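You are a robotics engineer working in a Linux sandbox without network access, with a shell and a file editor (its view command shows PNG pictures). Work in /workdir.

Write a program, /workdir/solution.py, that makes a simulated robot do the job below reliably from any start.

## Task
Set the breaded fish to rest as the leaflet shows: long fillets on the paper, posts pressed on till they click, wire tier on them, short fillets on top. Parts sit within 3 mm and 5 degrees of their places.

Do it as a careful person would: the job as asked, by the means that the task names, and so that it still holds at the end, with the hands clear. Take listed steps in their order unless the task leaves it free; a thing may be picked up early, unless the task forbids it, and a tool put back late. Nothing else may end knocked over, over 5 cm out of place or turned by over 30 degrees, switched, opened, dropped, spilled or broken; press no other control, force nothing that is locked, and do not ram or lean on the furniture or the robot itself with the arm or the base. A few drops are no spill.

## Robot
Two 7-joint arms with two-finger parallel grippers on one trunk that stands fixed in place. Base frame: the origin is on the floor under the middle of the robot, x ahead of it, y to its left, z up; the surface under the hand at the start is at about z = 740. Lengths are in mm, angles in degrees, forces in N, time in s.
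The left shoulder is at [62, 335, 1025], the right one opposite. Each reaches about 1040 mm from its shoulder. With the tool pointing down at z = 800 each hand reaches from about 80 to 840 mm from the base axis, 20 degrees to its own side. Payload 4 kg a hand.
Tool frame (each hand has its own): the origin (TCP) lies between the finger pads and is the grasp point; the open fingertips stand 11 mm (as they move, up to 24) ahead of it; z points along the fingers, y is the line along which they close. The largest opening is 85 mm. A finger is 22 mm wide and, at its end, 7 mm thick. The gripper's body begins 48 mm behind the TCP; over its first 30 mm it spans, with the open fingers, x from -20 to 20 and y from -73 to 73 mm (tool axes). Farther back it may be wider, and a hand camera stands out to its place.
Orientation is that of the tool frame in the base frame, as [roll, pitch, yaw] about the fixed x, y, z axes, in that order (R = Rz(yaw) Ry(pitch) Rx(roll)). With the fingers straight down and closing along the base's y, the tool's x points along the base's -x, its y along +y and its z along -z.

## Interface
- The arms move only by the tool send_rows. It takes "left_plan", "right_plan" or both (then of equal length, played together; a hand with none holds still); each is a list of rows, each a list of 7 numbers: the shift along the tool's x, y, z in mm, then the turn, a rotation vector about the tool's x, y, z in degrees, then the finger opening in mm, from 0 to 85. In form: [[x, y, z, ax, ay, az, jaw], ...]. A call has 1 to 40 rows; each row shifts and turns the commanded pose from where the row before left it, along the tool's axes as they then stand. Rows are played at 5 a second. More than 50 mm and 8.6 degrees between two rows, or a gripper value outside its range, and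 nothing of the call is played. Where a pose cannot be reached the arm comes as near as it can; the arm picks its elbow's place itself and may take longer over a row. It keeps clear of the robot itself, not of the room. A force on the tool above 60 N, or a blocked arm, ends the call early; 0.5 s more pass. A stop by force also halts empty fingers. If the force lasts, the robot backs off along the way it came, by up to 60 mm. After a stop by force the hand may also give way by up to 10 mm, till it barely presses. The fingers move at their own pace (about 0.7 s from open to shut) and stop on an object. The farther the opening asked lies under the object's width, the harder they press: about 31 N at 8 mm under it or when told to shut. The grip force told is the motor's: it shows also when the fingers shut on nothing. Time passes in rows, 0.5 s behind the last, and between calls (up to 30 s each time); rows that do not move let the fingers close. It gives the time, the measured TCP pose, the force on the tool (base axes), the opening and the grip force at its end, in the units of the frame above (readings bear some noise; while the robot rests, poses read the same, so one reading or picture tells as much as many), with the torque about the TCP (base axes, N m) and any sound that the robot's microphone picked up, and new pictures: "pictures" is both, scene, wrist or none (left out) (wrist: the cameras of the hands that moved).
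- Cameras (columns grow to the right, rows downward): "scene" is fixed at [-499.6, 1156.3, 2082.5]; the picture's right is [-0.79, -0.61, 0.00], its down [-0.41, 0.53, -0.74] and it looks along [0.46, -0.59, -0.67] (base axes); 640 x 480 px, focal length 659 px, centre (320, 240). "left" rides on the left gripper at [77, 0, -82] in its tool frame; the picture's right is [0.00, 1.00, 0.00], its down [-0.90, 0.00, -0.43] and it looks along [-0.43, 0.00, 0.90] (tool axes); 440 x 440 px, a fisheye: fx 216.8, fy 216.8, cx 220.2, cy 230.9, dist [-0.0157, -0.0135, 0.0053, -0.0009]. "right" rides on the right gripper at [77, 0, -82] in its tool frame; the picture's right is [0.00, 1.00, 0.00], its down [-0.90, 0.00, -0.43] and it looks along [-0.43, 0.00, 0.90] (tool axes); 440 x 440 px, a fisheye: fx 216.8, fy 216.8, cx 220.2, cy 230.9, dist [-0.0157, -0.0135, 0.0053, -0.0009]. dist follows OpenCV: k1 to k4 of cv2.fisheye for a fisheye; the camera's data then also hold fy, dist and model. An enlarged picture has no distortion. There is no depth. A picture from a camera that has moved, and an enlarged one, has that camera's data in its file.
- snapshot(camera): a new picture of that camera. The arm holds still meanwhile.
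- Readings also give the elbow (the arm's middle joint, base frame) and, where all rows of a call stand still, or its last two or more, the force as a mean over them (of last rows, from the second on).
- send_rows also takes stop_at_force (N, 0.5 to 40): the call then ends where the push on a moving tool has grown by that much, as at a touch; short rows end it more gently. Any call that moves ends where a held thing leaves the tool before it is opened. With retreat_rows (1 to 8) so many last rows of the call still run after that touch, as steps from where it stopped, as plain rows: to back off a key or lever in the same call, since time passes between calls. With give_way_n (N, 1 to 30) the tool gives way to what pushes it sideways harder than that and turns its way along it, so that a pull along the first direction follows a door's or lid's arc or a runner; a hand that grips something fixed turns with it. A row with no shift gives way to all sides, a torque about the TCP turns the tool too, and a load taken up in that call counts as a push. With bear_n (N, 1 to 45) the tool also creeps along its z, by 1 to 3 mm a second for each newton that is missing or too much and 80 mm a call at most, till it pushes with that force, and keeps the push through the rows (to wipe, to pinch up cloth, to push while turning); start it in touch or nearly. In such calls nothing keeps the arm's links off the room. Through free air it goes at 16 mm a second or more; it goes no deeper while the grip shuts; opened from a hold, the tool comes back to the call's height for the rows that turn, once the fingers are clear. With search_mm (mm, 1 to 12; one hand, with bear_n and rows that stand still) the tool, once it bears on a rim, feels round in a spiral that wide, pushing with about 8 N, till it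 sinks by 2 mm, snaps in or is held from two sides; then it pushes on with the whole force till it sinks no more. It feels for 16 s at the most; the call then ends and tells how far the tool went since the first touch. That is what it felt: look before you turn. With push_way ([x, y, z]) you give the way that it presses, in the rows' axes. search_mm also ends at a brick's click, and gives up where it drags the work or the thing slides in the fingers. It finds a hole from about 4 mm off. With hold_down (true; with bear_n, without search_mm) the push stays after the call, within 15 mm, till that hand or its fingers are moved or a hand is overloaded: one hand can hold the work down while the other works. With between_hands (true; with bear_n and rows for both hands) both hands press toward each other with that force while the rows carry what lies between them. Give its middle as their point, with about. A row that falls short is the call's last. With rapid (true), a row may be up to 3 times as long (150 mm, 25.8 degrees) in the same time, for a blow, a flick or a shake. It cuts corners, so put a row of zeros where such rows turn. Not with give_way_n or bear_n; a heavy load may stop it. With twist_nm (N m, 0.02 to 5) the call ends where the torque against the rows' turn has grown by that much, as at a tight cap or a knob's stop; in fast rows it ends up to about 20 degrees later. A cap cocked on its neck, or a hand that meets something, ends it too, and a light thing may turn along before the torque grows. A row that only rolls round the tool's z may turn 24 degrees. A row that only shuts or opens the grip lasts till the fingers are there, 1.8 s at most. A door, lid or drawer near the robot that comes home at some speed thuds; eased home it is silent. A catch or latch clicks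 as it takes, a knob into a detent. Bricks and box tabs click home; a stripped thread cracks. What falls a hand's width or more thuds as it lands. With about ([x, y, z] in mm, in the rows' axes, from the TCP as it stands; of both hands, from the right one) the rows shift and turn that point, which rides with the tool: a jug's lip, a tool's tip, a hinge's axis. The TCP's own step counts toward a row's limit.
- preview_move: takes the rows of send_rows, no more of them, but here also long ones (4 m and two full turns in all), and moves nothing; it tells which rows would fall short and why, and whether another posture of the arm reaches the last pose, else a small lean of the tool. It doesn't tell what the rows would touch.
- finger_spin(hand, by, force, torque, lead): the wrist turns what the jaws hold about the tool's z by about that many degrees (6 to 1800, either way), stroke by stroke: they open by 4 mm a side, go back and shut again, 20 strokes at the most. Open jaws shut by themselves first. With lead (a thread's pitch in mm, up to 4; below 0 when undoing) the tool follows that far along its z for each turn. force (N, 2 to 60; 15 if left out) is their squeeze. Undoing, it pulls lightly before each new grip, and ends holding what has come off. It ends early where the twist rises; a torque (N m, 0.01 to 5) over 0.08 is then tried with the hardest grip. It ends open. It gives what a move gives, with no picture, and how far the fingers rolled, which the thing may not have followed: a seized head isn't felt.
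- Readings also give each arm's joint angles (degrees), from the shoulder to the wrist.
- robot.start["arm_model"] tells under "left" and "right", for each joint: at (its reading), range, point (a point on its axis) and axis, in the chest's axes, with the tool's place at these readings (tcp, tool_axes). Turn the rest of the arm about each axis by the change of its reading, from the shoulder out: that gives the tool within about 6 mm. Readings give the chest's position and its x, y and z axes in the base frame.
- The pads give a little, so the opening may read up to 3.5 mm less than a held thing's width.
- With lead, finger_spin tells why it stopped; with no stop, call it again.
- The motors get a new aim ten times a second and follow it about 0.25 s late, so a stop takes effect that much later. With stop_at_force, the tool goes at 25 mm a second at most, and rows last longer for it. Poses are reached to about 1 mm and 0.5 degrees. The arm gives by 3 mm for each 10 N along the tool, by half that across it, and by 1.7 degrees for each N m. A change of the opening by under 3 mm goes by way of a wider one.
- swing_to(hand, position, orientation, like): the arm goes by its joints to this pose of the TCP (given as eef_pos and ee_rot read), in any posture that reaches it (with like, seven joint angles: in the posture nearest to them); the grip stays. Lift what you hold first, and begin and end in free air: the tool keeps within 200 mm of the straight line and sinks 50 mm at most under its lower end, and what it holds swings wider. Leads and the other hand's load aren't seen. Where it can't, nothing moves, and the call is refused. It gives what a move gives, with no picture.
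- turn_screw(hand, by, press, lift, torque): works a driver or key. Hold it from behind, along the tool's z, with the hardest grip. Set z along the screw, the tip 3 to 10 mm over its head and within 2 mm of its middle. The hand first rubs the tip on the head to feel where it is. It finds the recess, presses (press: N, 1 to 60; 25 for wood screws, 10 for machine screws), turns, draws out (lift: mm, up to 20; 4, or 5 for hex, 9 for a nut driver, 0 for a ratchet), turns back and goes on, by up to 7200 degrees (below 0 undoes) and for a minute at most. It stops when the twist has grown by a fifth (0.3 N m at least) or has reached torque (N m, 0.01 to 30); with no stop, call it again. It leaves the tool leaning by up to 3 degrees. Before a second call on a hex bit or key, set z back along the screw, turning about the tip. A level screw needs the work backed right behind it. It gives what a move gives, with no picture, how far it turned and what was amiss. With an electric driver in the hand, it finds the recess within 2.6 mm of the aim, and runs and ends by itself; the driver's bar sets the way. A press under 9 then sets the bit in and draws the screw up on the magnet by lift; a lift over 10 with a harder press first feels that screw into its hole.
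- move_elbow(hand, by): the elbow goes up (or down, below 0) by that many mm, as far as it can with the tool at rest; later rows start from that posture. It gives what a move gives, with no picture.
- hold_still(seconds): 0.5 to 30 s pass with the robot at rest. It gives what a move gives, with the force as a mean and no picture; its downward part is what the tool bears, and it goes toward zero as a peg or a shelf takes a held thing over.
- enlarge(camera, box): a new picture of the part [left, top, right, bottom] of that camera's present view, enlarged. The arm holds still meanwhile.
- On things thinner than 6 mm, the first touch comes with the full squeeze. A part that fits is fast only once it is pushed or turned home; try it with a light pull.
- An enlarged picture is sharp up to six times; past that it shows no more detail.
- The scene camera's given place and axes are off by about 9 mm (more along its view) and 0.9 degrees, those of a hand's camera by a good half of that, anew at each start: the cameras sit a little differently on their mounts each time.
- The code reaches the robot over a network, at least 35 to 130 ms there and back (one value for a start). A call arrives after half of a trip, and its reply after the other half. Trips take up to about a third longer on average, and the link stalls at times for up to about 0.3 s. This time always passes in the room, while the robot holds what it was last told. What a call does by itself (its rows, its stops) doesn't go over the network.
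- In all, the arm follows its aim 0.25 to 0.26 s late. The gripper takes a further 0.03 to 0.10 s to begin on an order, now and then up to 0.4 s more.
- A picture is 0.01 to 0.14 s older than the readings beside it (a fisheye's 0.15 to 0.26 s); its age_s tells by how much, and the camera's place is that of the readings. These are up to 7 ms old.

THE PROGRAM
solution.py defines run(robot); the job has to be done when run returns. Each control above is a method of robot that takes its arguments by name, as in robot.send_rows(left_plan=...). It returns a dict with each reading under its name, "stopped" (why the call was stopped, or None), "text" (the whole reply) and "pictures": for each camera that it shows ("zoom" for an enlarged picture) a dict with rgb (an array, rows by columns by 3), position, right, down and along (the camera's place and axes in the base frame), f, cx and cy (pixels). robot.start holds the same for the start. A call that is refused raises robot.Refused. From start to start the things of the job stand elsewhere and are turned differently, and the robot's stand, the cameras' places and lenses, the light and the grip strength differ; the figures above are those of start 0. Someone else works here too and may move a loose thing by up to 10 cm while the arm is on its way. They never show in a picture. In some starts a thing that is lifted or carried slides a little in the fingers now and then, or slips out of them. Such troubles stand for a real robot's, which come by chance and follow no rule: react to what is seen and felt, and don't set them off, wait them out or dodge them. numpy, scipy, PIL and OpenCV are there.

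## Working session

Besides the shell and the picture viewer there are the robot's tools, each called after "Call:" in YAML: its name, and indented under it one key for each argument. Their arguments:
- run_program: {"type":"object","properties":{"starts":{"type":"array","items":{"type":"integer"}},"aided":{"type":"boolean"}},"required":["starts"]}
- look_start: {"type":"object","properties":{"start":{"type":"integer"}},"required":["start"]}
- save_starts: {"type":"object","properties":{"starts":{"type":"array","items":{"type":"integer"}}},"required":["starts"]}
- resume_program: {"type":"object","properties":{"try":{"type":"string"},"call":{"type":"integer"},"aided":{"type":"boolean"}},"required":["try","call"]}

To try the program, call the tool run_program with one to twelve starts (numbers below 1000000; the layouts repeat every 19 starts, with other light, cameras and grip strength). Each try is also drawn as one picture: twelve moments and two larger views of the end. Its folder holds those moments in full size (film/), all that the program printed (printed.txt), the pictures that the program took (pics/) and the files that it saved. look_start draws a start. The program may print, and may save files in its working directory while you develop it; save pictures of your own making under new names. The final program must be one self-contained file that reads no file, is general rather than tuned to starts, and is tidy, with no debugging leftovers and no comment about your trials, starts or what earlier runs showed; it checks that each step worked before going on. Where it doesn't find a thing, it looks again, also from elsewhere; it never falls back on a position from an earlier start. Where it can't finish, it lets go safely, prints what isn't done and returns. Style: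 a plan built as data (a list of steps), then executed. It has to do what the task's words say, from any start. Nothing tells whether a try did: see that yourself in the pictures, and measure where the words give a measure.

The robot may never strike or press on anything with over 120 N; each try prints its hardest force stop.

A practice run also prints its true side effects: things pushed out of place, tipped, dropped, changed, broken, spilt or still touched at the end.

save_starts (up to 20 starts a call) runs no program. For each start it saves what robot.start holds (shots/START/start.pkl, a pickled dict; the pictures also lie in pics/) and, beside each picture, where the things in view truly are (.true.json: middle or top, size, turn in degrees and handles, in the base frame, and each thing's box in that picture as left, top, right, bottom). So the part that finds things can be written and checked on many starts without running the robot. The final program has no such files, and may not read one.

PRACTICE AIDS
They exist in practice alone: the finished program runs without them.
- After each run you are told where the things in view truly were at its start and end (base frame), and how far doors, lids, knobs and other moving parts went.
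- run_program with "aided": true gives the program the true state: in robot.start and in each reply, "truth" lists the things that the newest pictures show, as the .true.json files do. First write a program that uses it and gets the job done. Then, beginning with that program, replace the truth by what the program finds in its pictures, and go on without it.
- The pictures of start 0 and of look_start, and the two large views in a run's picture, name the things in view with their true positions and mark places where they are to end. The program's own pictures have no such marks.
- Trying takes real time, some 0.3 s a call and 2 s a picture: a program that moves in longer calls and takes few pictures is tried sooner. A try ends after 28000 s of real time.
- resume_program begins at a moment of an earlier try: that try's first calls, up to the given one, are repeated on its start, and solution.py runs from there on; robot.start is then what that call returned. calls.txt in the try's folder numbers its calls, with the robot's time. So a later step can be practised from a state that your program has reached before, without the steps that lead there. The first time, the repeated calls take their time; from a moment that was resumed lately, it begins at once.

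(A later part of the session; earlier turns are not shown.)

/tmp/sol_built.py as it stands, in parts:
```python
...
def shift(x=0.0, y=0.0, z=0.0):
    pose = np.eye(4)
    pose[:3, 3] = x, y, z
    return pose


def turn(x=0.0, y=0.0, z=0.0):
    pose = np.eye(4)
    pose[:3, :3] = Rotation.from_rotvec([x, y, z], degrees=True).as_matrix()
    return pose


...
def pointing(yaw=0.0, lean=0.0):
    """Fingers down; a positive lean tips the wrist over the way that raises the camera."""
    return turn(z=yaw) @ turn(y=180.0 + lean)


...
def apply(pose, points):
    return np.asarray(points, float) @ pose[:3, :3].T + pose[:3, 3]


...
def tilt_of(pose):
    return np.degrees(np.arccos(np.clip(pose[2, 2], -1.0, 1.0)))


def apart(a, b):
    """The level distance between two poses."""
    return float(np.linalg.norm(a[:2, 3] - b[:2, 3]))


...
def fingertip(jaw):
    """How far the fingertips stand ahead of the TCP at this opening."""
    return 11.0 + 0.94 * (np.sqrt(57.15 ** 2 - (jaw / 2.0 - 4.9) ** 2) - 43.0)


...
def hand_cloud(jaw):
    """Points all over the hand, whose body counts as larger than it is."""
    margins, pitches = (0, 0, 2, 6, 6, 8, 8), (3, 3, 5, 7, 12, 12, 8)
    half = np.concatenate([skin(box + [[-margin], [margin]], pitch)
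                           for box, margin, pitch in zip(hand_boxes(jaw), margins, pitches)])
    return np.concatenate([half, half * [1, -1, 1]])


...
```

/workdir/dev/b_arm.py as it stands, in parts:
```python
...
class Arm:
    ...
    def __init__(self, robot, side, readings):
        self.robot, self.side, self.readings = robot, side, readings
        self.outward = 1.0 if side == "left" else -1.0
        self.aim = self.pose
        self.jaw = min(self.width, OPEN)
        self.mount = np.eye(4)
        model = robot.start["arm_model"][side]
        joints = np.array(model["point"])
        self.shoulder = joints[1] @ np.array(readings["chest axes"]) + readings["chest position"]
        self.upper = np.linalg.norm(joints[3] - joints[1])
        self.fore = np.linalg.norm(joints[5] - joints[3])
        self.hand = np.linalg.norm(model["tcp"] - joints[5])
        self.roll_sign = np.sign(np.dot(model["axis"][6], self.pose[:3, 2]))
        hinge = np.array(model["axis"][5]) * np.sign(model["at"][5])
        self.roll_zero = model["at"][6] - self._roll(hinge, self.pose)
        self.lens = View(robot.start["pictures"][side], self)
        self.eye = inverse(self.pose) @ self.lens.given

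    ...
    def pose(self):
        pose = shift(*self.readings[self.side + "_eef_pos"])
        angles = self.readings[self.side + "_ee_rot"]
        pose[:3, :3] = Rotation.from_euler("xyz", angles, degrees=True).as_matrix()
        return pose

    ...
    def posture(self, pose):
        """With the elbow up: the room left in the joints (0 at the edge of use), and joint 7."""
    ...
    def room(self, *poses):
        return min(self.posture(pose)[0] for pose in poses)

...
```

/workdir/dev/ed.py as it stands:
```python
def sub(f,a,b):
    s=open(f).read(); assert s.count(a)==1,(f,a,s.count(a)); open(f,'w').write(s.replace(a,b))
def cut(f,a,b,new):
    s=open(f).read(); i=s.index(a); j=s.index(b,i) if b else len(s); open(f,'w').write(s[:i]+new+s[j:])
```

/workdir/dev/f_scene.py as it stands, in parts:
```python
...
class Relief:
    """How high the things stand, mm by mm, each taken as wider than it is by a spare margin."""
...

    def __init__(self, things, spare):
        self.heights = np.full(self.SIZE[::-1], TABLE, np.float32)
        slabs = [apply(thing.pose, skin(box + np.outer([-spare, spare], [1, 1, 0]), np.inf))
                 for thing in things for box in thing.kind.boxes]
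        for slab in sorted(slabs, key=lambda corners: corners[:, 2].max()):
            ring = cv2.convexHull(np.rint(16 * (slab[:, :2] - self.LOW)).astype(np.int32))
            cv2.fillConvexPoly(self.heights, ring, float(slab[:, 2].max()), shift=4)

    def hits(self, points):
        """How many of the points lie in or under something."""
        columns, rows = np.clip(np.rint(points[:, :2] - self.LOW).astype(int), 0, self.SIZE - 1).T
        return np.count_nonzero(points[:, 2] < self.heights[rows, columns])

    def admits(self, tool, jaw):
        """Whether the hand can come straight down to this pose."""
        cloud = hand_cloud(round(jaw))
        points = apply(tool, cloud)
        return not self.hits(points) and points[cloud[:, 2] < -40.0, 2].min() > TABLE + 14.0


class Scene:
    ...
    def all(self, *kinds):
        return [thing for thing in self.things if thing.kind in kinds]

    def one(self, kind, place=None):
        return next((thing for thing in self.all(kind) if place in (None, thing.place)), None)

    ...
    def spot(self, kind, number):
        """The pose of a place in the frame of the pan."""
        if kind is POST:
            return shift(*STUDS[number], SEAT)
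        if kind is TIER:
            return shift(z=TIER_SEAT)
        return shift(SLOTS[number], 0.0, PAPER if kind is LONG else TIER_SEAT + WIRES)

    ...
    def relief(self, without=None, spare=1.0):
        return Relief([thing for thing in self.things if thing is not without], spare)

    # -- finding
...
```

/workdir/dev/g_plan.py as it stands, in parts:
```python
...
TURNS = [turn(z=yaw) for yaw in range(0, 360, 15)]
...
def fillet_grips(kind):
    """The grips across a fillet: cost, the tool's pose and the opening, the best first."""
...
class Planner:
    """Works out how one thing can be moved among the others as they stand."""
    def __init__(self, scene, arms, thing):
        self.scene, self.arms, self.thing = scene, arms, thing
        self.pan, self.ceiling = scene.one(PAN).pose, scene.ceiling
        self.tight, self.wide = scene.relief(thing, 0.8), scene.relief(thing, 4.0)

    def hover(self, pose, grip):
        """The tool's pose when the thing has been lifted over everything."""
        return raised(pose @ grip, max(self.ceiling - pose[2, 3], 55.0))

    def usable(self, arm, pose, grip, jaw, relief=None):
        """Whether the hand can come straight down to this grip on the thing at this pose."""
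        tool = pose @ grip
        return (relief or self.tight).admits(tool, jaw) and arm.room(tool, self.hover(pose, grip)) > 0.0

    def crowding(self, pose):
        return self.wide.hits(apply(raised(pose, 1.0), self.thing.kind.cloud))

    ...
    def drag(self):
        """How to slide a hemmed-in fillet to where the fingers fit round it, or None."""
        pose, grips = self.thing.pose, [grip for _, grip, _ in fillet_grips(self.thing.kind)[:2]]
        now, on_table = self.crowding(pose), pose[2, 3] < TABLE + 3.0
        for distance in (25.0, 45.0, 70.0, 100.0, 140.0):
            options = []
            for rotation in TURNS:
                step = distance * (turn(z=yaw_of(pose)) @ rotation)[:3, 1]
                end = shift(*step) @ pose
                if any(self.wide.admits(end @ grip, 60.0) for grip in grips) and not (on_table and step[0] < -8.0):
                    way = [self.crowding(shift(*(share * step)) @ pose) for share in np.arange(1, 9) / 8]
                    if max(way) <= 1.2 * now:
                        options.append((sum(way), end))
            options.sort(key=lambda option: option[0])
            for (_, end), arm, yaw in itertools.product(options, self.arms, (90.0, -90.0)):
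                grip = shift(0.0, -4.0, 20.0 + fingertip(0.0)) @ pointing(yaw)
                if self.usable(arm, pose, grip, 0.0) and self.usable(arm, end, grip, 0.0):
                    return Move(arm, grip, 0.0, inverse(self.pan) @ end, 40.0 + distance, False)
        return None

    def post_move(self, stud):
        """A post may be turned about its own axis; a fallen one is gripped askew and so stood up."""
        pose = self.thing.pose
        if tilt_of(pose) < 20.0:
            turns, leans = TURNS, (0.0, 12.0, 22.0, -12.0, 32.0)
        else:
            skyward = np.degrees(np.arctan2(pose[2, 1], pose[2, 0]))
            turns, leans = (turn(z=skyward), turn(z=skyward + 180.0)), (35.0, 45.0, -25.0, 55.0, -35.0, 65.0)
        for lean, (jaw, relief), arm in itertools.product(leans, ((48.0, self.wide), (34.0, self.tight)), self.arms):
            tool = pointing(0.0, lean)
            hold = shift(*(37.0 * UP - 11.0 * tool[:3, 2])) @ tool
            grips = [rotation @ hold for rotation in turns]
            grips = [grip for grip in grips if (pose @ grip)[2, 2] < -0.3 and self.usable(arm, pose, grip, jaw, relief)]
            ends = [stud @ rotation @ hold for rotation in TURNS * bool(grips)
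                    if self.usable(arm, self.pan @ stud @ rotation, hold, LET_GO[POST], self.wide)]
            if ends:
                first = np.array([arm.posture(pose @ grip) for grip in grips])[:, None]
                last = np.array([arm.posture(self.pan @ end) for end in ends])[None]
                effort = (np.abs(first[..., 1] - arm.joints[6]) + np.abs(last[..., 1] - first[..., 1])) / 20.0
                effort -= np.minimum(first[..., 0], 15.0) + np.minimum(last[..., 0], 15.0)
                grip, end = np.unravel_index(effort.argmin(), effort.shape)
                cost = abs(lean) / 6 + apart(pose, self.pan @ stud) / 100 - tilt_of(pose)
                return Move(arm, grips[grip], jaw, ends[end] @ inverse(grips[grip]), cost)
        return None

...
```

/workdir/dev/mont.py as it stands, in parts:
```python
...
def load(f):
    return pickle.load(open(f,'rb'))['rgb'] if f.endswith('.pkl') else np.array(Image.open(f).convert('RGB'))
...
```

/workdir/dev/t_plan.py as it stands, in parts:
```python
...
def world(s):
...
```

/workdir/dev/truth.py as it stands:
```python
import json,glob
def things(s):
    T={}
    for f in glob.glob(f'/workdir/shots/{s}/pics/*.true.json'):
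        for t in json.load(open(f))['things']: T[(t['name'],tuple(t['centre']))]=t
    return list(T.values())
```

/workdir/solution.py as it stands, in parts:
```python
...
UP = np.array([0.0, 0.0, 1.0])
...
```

View /workdir/my/a.png

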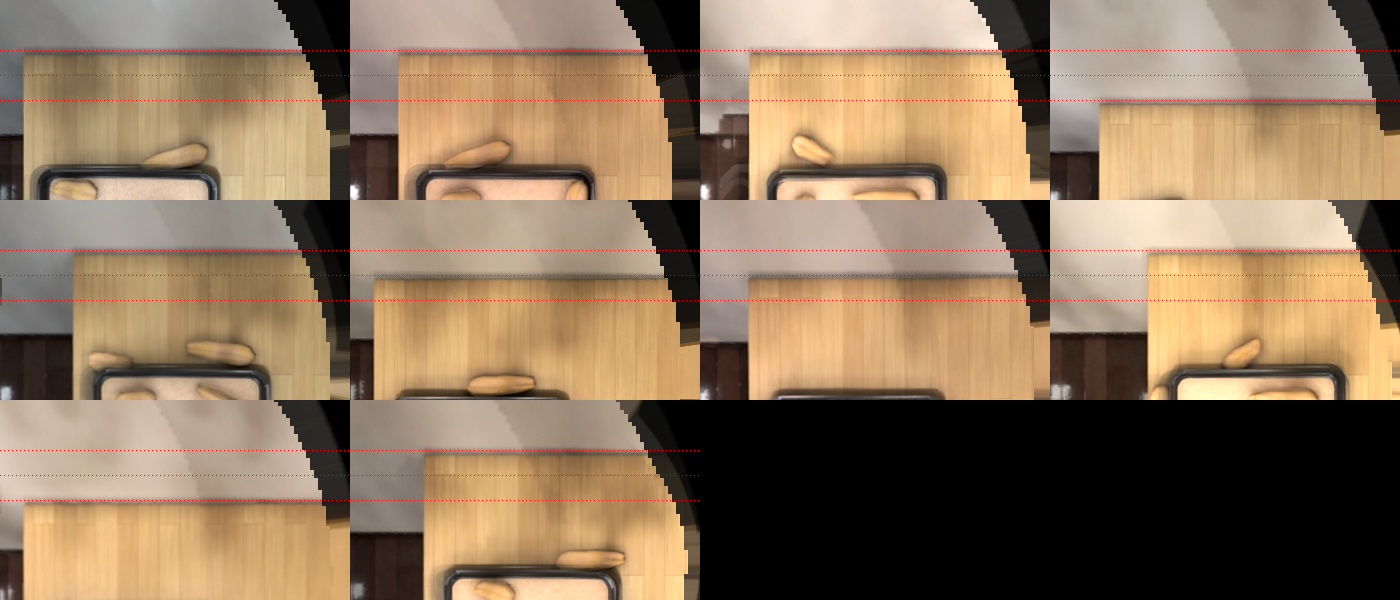

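```bash
cd /workdir/dev; python3 - <<'E'
from truth import things
for s in range(19): print(s,[(t['centre'][:2],t['yaw']) for t in things(s) if 'tray' in t['name'] or 'tier' in t['name'] or 'pan' in t['name']])
from ed import *
sub('f_scene.py','''        for slab in sorted(slabs''','''        for slab in sorted(slabs''')
sub('f_scene.py','''    def __init__(self, things, spare):
        self.heights = np.full(self.SIZE[::-1], TABLE, np.float32)
''','''    def __init__(self, things, wall, spare):
        self.heights = np.full(self.SIZE[::-1], TABLE, np.float32)
        self.heights[:max(int(wall - self.LOW[1]), 1)] = np.inf
''')
sub('f_scene.py','''        return Relief([thing for thing in self.things if thing is not without], spare)
''','''        wall = self.one(TRAY).pose[1, 3] - WALL if self.one(TRAY) else -585.0
        return Relief([thing for thing in self.things if thing is not without], wall, spare)
''')
sub('f_scene.py','''LYING =''','''WALL = 380.0  # the room is free for this far to the right of the tray's middle
LYING =''')
sub('b_arm.py','''        self.aim = self.pose
        self.jaw = min''','''        self.park = shift(280.0, 465.0 * self.outward, 1000.0) @ pointing(180.0)
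        self.aim = self.pose
        self.jaw = min''')
sub('g_plan.py','''        return (relief or self.tight).admits(tool, jaw) and arm.room(tool, self.hover(pose, grip)) > 0.0
''','''        return (all(apart(tool, other.park) > 300.0 for other in self.arms if other is not arm)
                and (relief or self.tight).admits(tool, jaw) and arm.room(tool, self.hover(pose, grip)) > 0.0)
''')
sub('g_plan.py','''            for (_, end), arm, yaw in itertools.product(options, self.arms, (90.0, -90.0)):
                grip = shift(0.0, -4.0, 20.0 + fingertip(0.0)) @ pointing(yaw)
''','''            for lean, (_, end), arm, yaw in itertools.product((0, 20, -20), options, self.arms, (90, -90, 0, 180)):
                grip = shift(0.0, -4.0, 20.0) @ pointing(yaw, lean) @ shift(z=-fingertip(0.0))
''')
sub('g_plan.py','''        for lean, (jaw, relief), arm in itertools.product(leans, ((48.0, self.wide), (34.0, self.tight)), self.arms):
            tool = pointing(0.0, lean)
            hold = shift(*(37.0 * UP - 11.0 * tool[:3, 2])) @ tool
''','''        ways = (37.0, 48.0, self.wide), (37.0, 34.0, self.tight), (27.0, 40.0, self.tight)
        for lean, (height, jaw, relief), arm in itertools.product(leans, ways, self.arms):
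            tool = pointing(0.0, lean)
            hold = shift(*(height * UP - 11.0 * tool[:3, 2])) @ tool
''')
E
export OMP_NUM_THREADS=1 OPENBLAS_NUM_THREADS=1; timeout 550 python3 -u t_plan.py
cat > t_b.py <<'E'
from t_plan import *
sc,arms=world(17); p=[t for t in sc.all(POST) if tilt_of(t.pose)>20][0]; print(p.pose.round(2)); P=Planner(sc,arms,p); pose=p.pose
sky=np.degrees(np.arctan2(pose[2,1],pose[2,0]))
for lean in (35,45,-25,55,-35,65):
  for y in (sky,sky+180):
   for h in (37,27):
    tool=pointing(0,lean); hold=shift(*(h*UP-11*tool[:3,2]))@tool; T=pose@turn(z=y)@hold
    if T[2,2]<-.3: print(lean,y,h,T[2,2].round(2),P.tight.admits(T,40),P.tight.hits(apply(T,hand_cloud(40))),[a.posture(T) for a in arms][1],[sum(P.usable(arms[1],P.pan@sc.spot(POST,n)@r,hold,40,P.wide) for r in TURNS) for n in range(4)])
E
python3 t_b.py
```

```text
0 [([465.0, 55.0], -90.0), ([440.0, 467.0], 79.0), ([460.0, -300.0], -90.0)]
1 [([615.0, 155.0], -90.0), ([646.0, 574.0], 16.0), ([610.0, -200.0], -90.0)]
2 [([515.0, 55.0], -90.0), ([486.0, 516.0], 49.0), ([510.0, -300.0], -90.0)]
3 [([563.0, 61.0], -92.0), ([496.0, 446.0], -10.0), ([510.0, -300.0], -90.0)]
4 [([610.0, 115.0], -89.0), ([571.0, 537.0], -81.0), ([610.0, -250.0], -90.0)]
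5 [([428.0, 110.0], -86.0), ([444.0, 482.0], -1.0), ([460.0, -250.0], -90.0)]
6 [([515.0, 155.0], -90.0), ([544.0, 594.0], -110.0), ([510.0, -200.0], -90.0)]
7 [([599.0, 59.0], -86.0), ([558.0, 489.0], -104.0), ([560.0, -300.0], -90.0)]
8 [([642.0, 151.0], -88.0), ([562.0, 615.0], -178.0), ([610.0, -200.0], -90.0)]
9 [([591.0, 115.0], -89.0), ([513.0, 558.0], -177.0), ([560.0, -250.0], -90.0)]
10 [([635.0, 0.0], -93.0), ([759.0, 379.0], 172.0), ([610.0, -350.0], -90.0)]
11 [([565.0, 5.0], -90.0), ([538.0, 418.0], -177.0), ([560.0, -350.0], -90.0)]
12 [([468.0, 71.0], -163.0), ([463.0, 557.0], 79.0), ([460.0, -250.0], -90.0)]
13 [([458.0, 140.0], -180.0), ([577.0, 554.0], 146.0), ([510.0, -250.0], -90.0)]
14 [([563.0, 126.0], -180.0), ([660.0, 478.0], 174.0), ([610.0, -300.0], -90.0)]
15 [([594.0, 155.0], -88.0), ([621.0, 577.0], 153.0), ([560.0, -200.0], -90.0)]
16 [([457.0, 100.0], -179.0), ([543.0, 565.0], -12.0), ([467.0, -200.0], -91.0)]
17 [([566.0, 53.0], -92.0), ([613.0, 484.0], -30.0), ([560.0, -300.0], -90.0)]
18 [([560.0, 101.0], -93.0), ([543.0, 519.0], 39.0), ([510.0, -250.0], -90.0)]
0 r r r D[1, -25]r | l l r l12 | l swing 11 | r r D[2, 25]r D[13, 21]r | 6
1 l26 r14 r14 rj47a-13 | l l r12 l22 | l swing -106 | l l r14 r | 4
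2 r r D[-6, -24]r D[-22, 12]r | l l l r | l swing 41 | l r r NONE | 7
3 r r r r | l l r l | l swing -82 | l r rj52 D[-14, -21]l | 3
4 r14a-17 r14 r rj47 | l l l12 l12 | l swing -8 | l l r r | 3
5 l r r r | l l l l | l swing -85 | l r r D[11, 22]r | 4
6 r14 r r ra9 | l l l l | l swing 20 | l r r r | 3
7 r14 r r rj47a21 | l r l12 l | l swing 18 | l r r r | 3
8 l14 l14a24 r14 r14j47 | l l l12 l | l swing -90 | l l l r14j52 | 6
9 r14 r14 r rj47 | l l r l | l swing 88 | l lj52 r r | 3
10 r14 r r r | l r r22 l | l swing -85 | r14 r rj47 r14a9 | 4
11 r r r D[21, 13]r | l r r l12j34 | l swing 87 | r r r r | 4
12 r r rj52 ra-25 | l l l l12 | l swing -62 | r r D[-4, -25]r D[3, 25]r | 5
13 r r r r | l l l l | l swing 34 | r r r r | 2
14 l14 ra9 r D[-9, -23]r | r22 l l l | l swing 6 | l14 r14 r D[-1, -25]r | 6
15 la-13 r14 ra-13 rj47 | l l l l | l swing -61 | l r14 r14j47a8 D[23, -11]r | 5
16 r r r r | l l l l | l swing 13 | r r r D[-8, -24]r | 3
17 r r r ra-13 | l r r12 NONE | l swing -62 | l r r D[16, 19]r | 5
18 la-13 r r r | l l l l | l swing 48 | l r r r | 2
[[ 0.0000e+00  1.0000e+00  0.0000e+00  5.2900e+02]
 [-3.7000e-01  0.0000e+00 -9.3000e-01  2.6038e+02]
 [-9.3000e-01  0.0000e+00  3.7000e-01  7.4851e+02]
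 [ 0.0000e+00  0.0000e+00  0.0000e+00  1.0000e+00]]
35 180.0 37 -0.84 False 27 (np.float64(48.798199405536), np.float64(38.71992946618809)) [np.int64(11), np.int64(14), np.int64(10), np.int64(14)]
35 180.0 27 -0.84 True 0 (np.float64(50.021387485022515), np.float64(38.58169828879022)) [0, 0, 0, 0]
45 180.0 37 -0.92 False 35 (np.float64(43.90613113197501), np.float64(45.673276321911345)) [np.int64(9), np.int64(12), np.int64(7), np.int64(10)]
45 180.0 27 -0.92 True 0 (np.float64(42.742857580835235), np.float64(45.77876200677011)) [0, 0, 0, 0]
-25 360.0 37 -0.73 False 39 (np.float64(16.268023425804245), np.float64(-145.73197657419576)) [np.int64(16), np.int64(21), np.int64(9), np.int64(18)]
-25 360.0 27 -0.73 True 0 (np.float64(15.9531691156933), np.float64(-146.0468308843067)) [0, 0, 0, 0]
55 180.0 37 -0.97 False 41 (np.float64(35.553496767192726), np.float64(56.169296614704336)) [np.int64(8), np.int64(9), np.int64(4), np.int64(10)]
55 180.0 27 -0.97 True 0 (np.float64(34.50203592906763), np.float64(56.63209288388913)) [0, 0, 0, 0]
-35 360.0 37 -0.84 False 27 (np.float64(20.71992946618809), np.float64(-141.2800705338119)) [np.int64(11), np.int64(19), np.int64(10), np.int64(14)]
-35 360.0 27 -0.84 True 0 (np.float64(20.58169828879022), np.float64(-141.41830171120978)) [0, 0, 0, 0]
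65 180.0 37 -1.0 False 66 (np.float64(29.156651561613863), np.float64(71.34761291828875)) [np.int64(5), np.int64(2), np.int64(0), np.int64(2)]
65 180.0 27 -1.0 True 0 (np.float64(28.31183408686067), np.float64(72.28450159357146)) [0, 0, 0, 0]
```

```bash
cd /workdir/dev; python3 - <<'E'
from ed import *
sub('g_plan.py','(27.0, 40.0, self.tight)','(32.0, 40.0, self.tight)')
E
cat > t_b.py <<'E'
from t_plan import *
sc,arms=world(2); pan=sc.one(PAN).pose
for k in (LONG,POST,TIER):
    for n,t in enumerate(sc.all(k)): t.pose=pan@sc.spot(k,n); t.place=n
f=max(sc.all(SHORT),key=lambda t:t.pose[0,3]); print(f.pose.round(1)); P=Planner(sc,arms,f); print(P.crowding(f.pose))
g=[x[1] for x in fillet_grips(SHORT)[:2]]
for d in (0,25,45,70):
    e=shift(d)@f.pose; print(d,[P.wide.admits(e@x,60) for x in g],P.crowding(e),[[(P.tight.admits(e@G,0),round(arms[0].room(e@G))) for yaw in (90,-90,0,180) for G in [shift(0,-4,20)@pointing(yaw,l)@shift(z=-24)]] for l in (0,20,-20)])
    for x in g:
        c=hand_cloud(60); p=apply(e@x,c); h=[c[i].round() for i in range(len(c)) if P.wide.hits(p[i:i+1])]; print('   ',len(h),h[:1],h[-1:])
E
python3 t_b.py
```

```text
[[-1.00e+00  1.00e-01  0.00e+00  6.56e+02]
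 [-1.00e-01 -1.00e+00  0.00e+00 -8.20e+01]
 [ 0.00e+00  0.00e+00  1.00e+00  7.40e+02]
 [ 0.00e+00  0.00e+00  0.00e+00  1.00e+00]]
0
0 [False, False] 0 [[(np.True_, 36), (np.True_, 36), (np.True_, 36), (np.True_, 2)], [(np.True_, 45), (np.True_, 13), (np.True_, 17), (np.True_, -17)], [(np.True_, 13), (np.True_, 45), (False, -17), (False, 17)]]
    354 [array([ 11., -30.,   7.])] [array([ -6., -66., -42.])]
    354 [array([-11.,  30.,   7.])] [array([  6.,  66., -42.])]
25 [False, False] 0 [[(np.True_, 24), (np.True_, 24), (False, 24), (np.True_, 2)], [(False, 40), (np.True_, 2), (False, 20), (False, -29)], [(np.True_, 2), (False, 40), (False, -29), (False, 18)]]
    85 [array([-21.,  64., -27.])] [array([  6., -79., -42.])]
    85 [array([-21.,  69., -37.])] [array([ 26., -79., -42.])]
45 [False, False] 0 [[(False, 15), (False, 15), (False, 15), (np.True_, 1)], [(False, 30), (False, -6), (np.True_, 22), (False, -38)], [(False, -6), (False, 30), (False, -38), (False, 15)]]
    436 [array([-11.,  32.,  -1.])] [array([ 26.,  79., -42.])]
    436 [array([  8., -32.,  19.])] [array([ 26., -79., -42.])]
70 [False, False] 569 [[(False, 4), (False, 4), (False, 4), (False, 0)], [(False, 18), (False, -17), (False, 26), (False, -50)], [(False, -17), (False, 18), (False, -50), (False, 13)]]
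    1360 [array([-11.,  30., -24.])] [array([ 17.,  53., -56.])]
    1357 [array([-11., -30., -24.])] [array([114., -25., -66.])]
```

```bash
cd /workdir/dev; grep -n -i -B1 -A6 "post" p2.py | head -50; cat ../runs/005_start5/printed.txt | cut -c1-260 | tail -50; python3 - <<'E'
import pickle
L=pickle.load(open('/workdir/runs/009_start19/log.pkl','rb'))
n,k,r,t=[x for x in L if x[2].get('stopped')][0]
print(k.keys(), r.keys()); print(r['text'][:1500])
E
```

```text
25-    h='left'; s.jaw[h]=45
26:    s.go(h,[502,358,880],down(0)); s.snap(h,'post')
27-    s.go(h,[502,358,796],down(0)); hold(h)
28-    s.grip(h,0)
29:    s.go(h,[502,358,850],down(0)); hold(h,1); s.snap(h,'post')
30:    s.go(h,[501,255.5,815],down(0)); hold(h); s.snap(h,'post'); s.zoom(h,[160,180,280,300],'post'); truth('post')
31-    s.go(h,[501,255.5,780],down(0),stop_at_force=4); hold(h)
32-    for i in range(8):
33-        p,R=s.pose(h)
34-        r=s.send(h,[[0,0,1.5,0,0,0,0]]+[[0]*7]*2); print(s.last[h+'_eef_pos'],s.last[h+'_ft_force'],s.last[h+'_wrist_torque'],s.extra(r))
35-        if s.last[h+'_ft_force'][2]>35: break
36:    s.zoom(h,[160,180,280,300],'post'); truth('post')
37-    s.grip(h,45)
38:    s.go(h,[501,255.5,900],down(0)); truth('post')
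39-    s.jaw[h]=45
40-    s.go(h,[304,484.4,900],down(89))
41-    s.go(h,[304,484.4,795],down(89)); s.snap(h,'tier')
42-    s.grip(h,0)
43-    for z in (800,810,830,870):
44-        s.go(h,[304,484.4,z],down(89)); hold(h,1); truth('tier')
hold [433.6, 19.4, 770.6] [179.9, -0.1, -176.0] [-0.8, -0.4, 0.2] [0.01, 0.03, 0.03] 37.9 
grip right 52 52.0 0.0 [-0.2, 0.0, 0.3] ["right joints allow a turn about the tool's z of: [360.0, -80.0]"]
go right [434.3  20.2 880. ] err [ 0.7 -2.3  1.4] [0.2  0.01 0.  ] q [10.0, 53.3, -64.4, 85.7, 49.2, 72.3, 103.4] F [-1.2, 0.0, -0.7] T [-0.02, 0.0, -0.01] w 52.0 0.0 t 25.1 ["right joints allow a turn about the tool's z of: [360.0, -80.0]"]
[([434.0, 20.0, 757.0], -86.0, 0, [746.0, 767.0]), ([518.0, -216.0, 762.0], 88.0, 0, [752.0, 773.0]), ([526.0, -284.0, 762.0], -92.0, 0, [752.0, 773.0]), ([518.0, -352.0, 762.0], 93.0, 0, [752.0, 773.0])]
go right [ 434.3 -220.2  950. ] err [-1.2  2.1  0.9] [-0.  -0.  -0.1] q [-32.0, 41.9, -81.2, 103.5, 43.4, 74.1, 123.2] F [-0.7, -0.4, -0.1] T [0.01, 0.0, 0.0] w 52.0 0.1 t 27.2 ["right joints allow a turn about the tool's z of: [350.0, -80.0]"]
go left [502. 358. 880.] err [-0.9 -0.3  0.6] [-0.  0. -0.] q [-29.8, 35.1, -39.7, 100.5, 26.9, 54.2, 159.1] F [0.0, 0.0, -0.6] T [0.02, -0.01, 0.01] w 45.1 0.0 t 29.6 ["left joints allow a turn about the tool's z of: [50.0, -360.0]"]
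go left [502. 358. 796.] err [ 0.9 -1.  -0.3] [-0.1  0.1  0.1] q [-25.8, 43.1, -33.9, 104.9, 34.1, 42.7, 153.1] F [-0.1, 0.1, -0.7] T [0.03, -0.01, 0.0] w 45.1 0.1 t 30.7 ["left joints allow a turn about the tool's z of: [50.0, -360.0]"]
hold [502.3, 357.6, 795.9] [-180.0, 0.0, 180.0] [0.5, 0.6, 0.4] [0.01, -0.03, -0.01] 45.1 
grip left 0 19.2 20.6 [0.0, -1.0, 3.1] ["left joints allow a turn about the tool's z of: [50.0, -360.0]"]
go left [502. 358. 850.] err [ 0.2  1.1 -1. ] [-0.  0. -0.] q [-29.0, 38.1, -38.3, 102.5, 29.9, 50.0, 156.8] F [-0.4, -0.2, -0.7] T [0.01, 0.0, 0.0] w 19.2 20.1 t 34.8 ["left joints allow a turn about the tool's z of: [50.0, -360.0]"]
hold [502.4, 358.8, 848.7] [-180.0, 0.0, 180.0] [0.3, -0.3, 0.1] [0.01, 0.02, 0.01] 19.2 
go left [501.  255.5 815. ] err [-1.  -0.7  0.8] [0.2 0.  0.1] q [-12.7, 41.0, -34.2, 103.6, 31.6, 45.2, 142.1] F [-0.9, -0.1, -0.2] T [-0.04, -0.02, 0.02] w 19.2 20.8 t 37.8 ["left joints allow a turn about the tool's z of: [60.0, -360.0]"]
hold [499.8, 255.0, 816.1] [180.0, 0.0, 180.0] [-0.2, 0.0, -0.6] [0.03, 0.0, 0.01] 19.2 
[([275.0, 103.0, 776.0], 50.0, 0, [740.0, 812.0]), ([655.0, 426.0, 776.0], -26.0, 0, [740.0, 812.0]), ([647.0, 358.0, 776.0], 93.0, 0, [740.0, 812.0]), ([500.0, 255.0, 804.0], -49.0, 0, [768.0, 840.0])]
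STOP stopped in row 1 (left hand): the force on the tool changed by as much as was asked; the commanded pose now lies on the row's line, as far along as the tool got
go left [501.  255.5 780. ] err [-0.8 -0.4 15.8] [ 0. -0. -0.] q [-11.9, 43.0, -32.8, 104.4, 33.3, 42.5, 140.8] F [0.2, 0.7, 0.4] T [0.02, 0.03, 0.03] w 19.2 20.9 t 40.9 ["left joints allow a turn about the tool's z of: [60.0, -360.0]", "stopped in row 1 (left
hold [500.3, 255.1, 795.9] [180.0, 0.0, 180.0] [0.3, -0.1, 0.9] [0.03, 0.01, 0.0] 19.2 
[500.9, 255.3, 795.6] [-0.8, 0.2, 4.4] [0.03, 0.06, 0.0] ["left joints allow a turn about the tool's z of: [60.0, -360.0]"]
[500.9, 255.3, 795.6] [-1.6, 0.7, 6.6] [0.04, 0.07, 0.0] ["left joints allow a turn about the tool's z of: [60.0, -360.0]"]
[500.6, 255.6, 794.7] [-3.2, 0.8, 8.6] [-0.02, 0.15, 0.01] ["left joints allow a turn about the tool's z of: [60.0, -360.0]", 'heard: snap']
[500.6, 255.6, 794.7] [-3.5, 0.9, 11.5] [0.01, 0.1, -0.03] ["left joints allow a turn about the tool's z of: [60.0, -360.0]"]
[500.6, 255.6, 794.6] [-5.3, 1.6, 16.3] [-0.01, 0.12, -0.01] ["left joints allow a turn about the tool's z of: [60.0, -360.0]"]
[500.6, 255.6, 794.6] [-5.4, 0.6, 18.6] [0.01, 0.16, 0.01] ["left joints allow a turn about the tool's z of: [60.0, -360.0]"]
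[500.7, 255.6, 794.6] [-6.6, 2.4, 21.9] [0.01, 0.19, -0.01] ["left joints allow a turn about the tool's z of: [60.0, -360.0]"]
[500.7, 255.6, 794.5] [-8.0, 1.4, 24.3] [0.03, 0.23, 0.01] ["left joints allow a turn about the tool's z of: [60.0, -360.0]"]
[([275.0, 103.0, 776.0], 50.0, 0, [740.0, 812.0]), ([655.0, 426.0, 776.0], -26.0, 0, [740.0, 812.0]), ([647.0, 358.0, 776.0], 93.0, 0, [740.0, 812.0]), ([500.0, 256.0, 783.0], -49.0, 0, [747.0, 819.0])]
grip left 45 44.7 0.0 [0.9, 0.9, -0.4] ["left joints allow a turn about the tool's z of: [60.0, -360.0]"]
go left [501.  255.5 900. ] err [  0.1   0.3 -10.4] [ 0.1 -0.  -0. ] q [-16.6, 34.8, -39.9, 98.8, 26.3, 56.0, 146.7] F [0.4, 0.2, 0.2] T [0.01, 0.01, 0.01] w 44.7 0.1 t 54.9 ["left joints allow a turn about the tool's z of: [60.0, -360.0]"]
[([275.0, 103.0, 776.0], 50.0, 0, [740.0, 812.0]), ([655.0, 426.0, 776.0], -26.0, 0, [740.0, 812.0]), ([647.0, 358.0, 776.0], 93.0, 0, [740.0, 812.0]), ([500.0, 256.0, 783.0], -49.0, 0, [747.0, 819.0])]
go left [304.  484.4 900. ] err [ 0.7 -1.  -1.6] [-0.2  0.2  0.1] q [-48.9, 11.6, -19.0, 126.2, 5.3, 43.2, 117.2] F [0.2, 1.4, 0.0] T [0.04, -0.01, 0.0] w 44.7 0.1 t 58.1 ["left joints allow a turn about the tool's z of: [140.0, -310.0]"]
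go left [304.  484.4 795. ] err [-0.5  0.8  0.2] [ 0.1 -0.  -0. ] q [-41.7, 27.1, -11.7, 134.4, 16.0, 19.7, 107.1] F [0.0, 0.1, 0.0] T [-0.03, -0.02, 0.02] w 44.7 0.0 t 59.3 ["left joints allow a turn about the tool's z of: [130.0, -360.0]"]
grip left 0 12.5 21.0 [0.0, -0.4, -0.6] ["left joints allow a turn about the tool's z of: [130.0, -360.0]"]
go left [304.  484.4 800. ] err [-0.4  0.4 -1.4] [0.21 0.3  0.  ] q [-41.6, 26.5, -11.9, 134.1, 15.8, 20.8, 107.0] F [-0.6, -0.4, -2.4] T [0.07, 0.1, -0.07] w 12.5 20.9 t 61.4 ["left joints allow a turn about the tool's z of: [130.0, -360.0]"]
hold [303.9, 484.9, 798.6] [179.9, 0.2, -91.0] [0.2, -0.7, -2.1] [0.07, 0.1, 0.01] 12.5 
[([444.0, 482.0, 771.0], -1.0, 1, [748.0, 794.0])]
go left [304.  484.4 810. ] err [-1.1 -1.   1.1] [-0.3   0.21 -0.  ] q [-43.8, 24.5, -14.2, 133.4, 14.3, 23.8, 108.7] F [-0.3, -0.6, -2.7] T [0.03, 0.37, 0.01] w 13.5 20.7 t 63.9 ["left joints allow a turn about the tool's z of: [130.0, -360.0]"]
hold [302.8, 483.7, 811.3] [-179.9, -0.3, -91.0] [0.0, -0.4, -2.6] [0.01, 0.37, 0.0] 13.5 
[([442.0, 481.0, 781.0], -1.0, 2, [755.0, 807.0])]
go left [304.  484.4 830. ] err [ 0.7  0.8 -0.7] [-0.3  -0.09  0.  ] q [-46.2, 21.7, -16.6, 132.1, 12.5, 27.7, 110.6] F [-0.8, -0.6, -2.7] T [0.01, 0.36, -0.03] w 13.5 20.8 t 66.5 ["left joints allow a turn about the tool's z of: [130.0, -360.0]"]
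hold [304.8, 485.3, 829.0] [-179.9, -0.3, -91.0] [-0.3, -0.2, -3.3] [-0.01, 0.37, 0.01] 13.5 
[([444.0, 482.0, 799.0], -1.0, 2, [772.0, 825.0])]
go left [304.  484.4 870. ] err [ 0.  -1.5  0.1] [ 0.3  -0.01 -0.  ] q [-48.6, 15.2, -19.7, 129.3, 8.9, 36.6, 113.2] F [0.4, 0.1, -1.9] T [0.03, 0.41, 0.01] w 13.6 21.1 t 69.0 ["left joints allow a turn about the tool's z of: [140.0, -360.0]"]
hold [303.8, 483.2, 870.1] [-180.0, 0.2, -91.0] [-0.2, -0.4, -2.2] [0.04, 0.39, 0.02] 13.6 
[([442.0, 480.0, 834.0], -1.0, 4, [803.0, 866.0])]
hold [303.8, 483.2, 870.1] [-180.0, 0.2, -91.0] [0.4, -0.8, -3.3] [0.0, 0.36, 0.02] 13.6 
[([442.0, 480.0, 834.0], -1.0, 4, [803.0, 866.0])]
STOP stopped in row 2 (left hand): the force on the tool changed by as much as was asked; the commanded pose now lies on the row's line, as far along as the tool got
go left [304.  484.4 795. ] err [0.3 0.1 1.7] [ 0.2 -0.2 -0. ] q [-42.2, 26.8, -12.5, 134.5, 17.0, 19.7, 106.0] F [-0.6, 0.5, -1.3] T [0.08, 0.07, 0.09] w 12.6 21.2 t 80.5 ["left joints allow a turn about the tool's z of: [130.0, -360.0]", "stopped in row 2 (l
grip left 45 45.7 0.0 [0.1, 0.1, 0.4] ["left joints allow a turn about the tool's z of: [130.0, -360.0]"]
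go left [304.  484.4 900. ] err [0.6 0.1 1.3] [-0.  -0.  -0.1] q [-51.7, 11.4, -22.1, 125.9, 6.2, 43.7, 116.5] F [0.0, 0.5, 0.5] T [0.03, -0.02, -0.01] w 45.7 0.1 t 82.9 ["left joints allow a turn about the tool's z of: [140.0, -310.0]"]
dict_keys(['right_plan', 'stop_at_force']) dict_keys(['stopped', 'text', 'time', 'left_eef_pos', 'left_ee_rot', 'left_ft_force', 'left_wrist_torque', 'left_grip_width', 'left_finger_force', 'left_joint angles', 'left_elbow', 'right_eef_pos', 'right_ee_rot', 'right_ft_force', 'right_wrist_torque', 'right_grip_width', 'right_finger_force', 'right_joint angles', 'right_elbow', "right joints allow a turn about the tool's z of", 'chest position', 'chest axes', 'stopped in row 5 (right hand)', 'truth', 'pictures'])
time: 60.7
left_eef_pos: [322.6, 450.5, 1000.8]
left_ee_rot: [-179.8, 0.1, 0.1]
left_ft_force: [-0.4, -0.4, -0.4]
left_wrist_torque: [0.01, 0.01, -0.01]
left_grip_width: 84.9
left_finger_force: 0.1
left_joint angles: [-10.2, 0.3, 14.6, 115.1, 0.1, 64.5, 24.8]
left_elbow: [63.1, 334.7, 1446.5]
right_eef_pos: [464.9, 5.2, 773.4]
right_ee_rot: [180.0, 0.1, 180.0]
right_ft_force: [0.8, -0.7, 1.0]
right_wrist_torque: [0.01, 0.06, 0.02]
right_grip_width: 37.8
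right_finger_force: 43.7
right_joint angles: [30.0, 48.7, -16.2, 88.8, 17.5, 45.0, 126.6]
right_elbow: [333.6, -178.9, 1302.8]
right joints allow a turn about the tool's z of: [360.0, -80.0]
chest position: [-0.0, -0.0, 1024.9]
chest axes: [[1.0, 0.0, 0.0], [0.0, 1.0, 0.0], [0.0, 0.0, 1.0]]
stopped in row 5 (right hand): the force on the tool changed by as much as was asked; the commanded pose now lies on the row's line, as far along as the tool got
```

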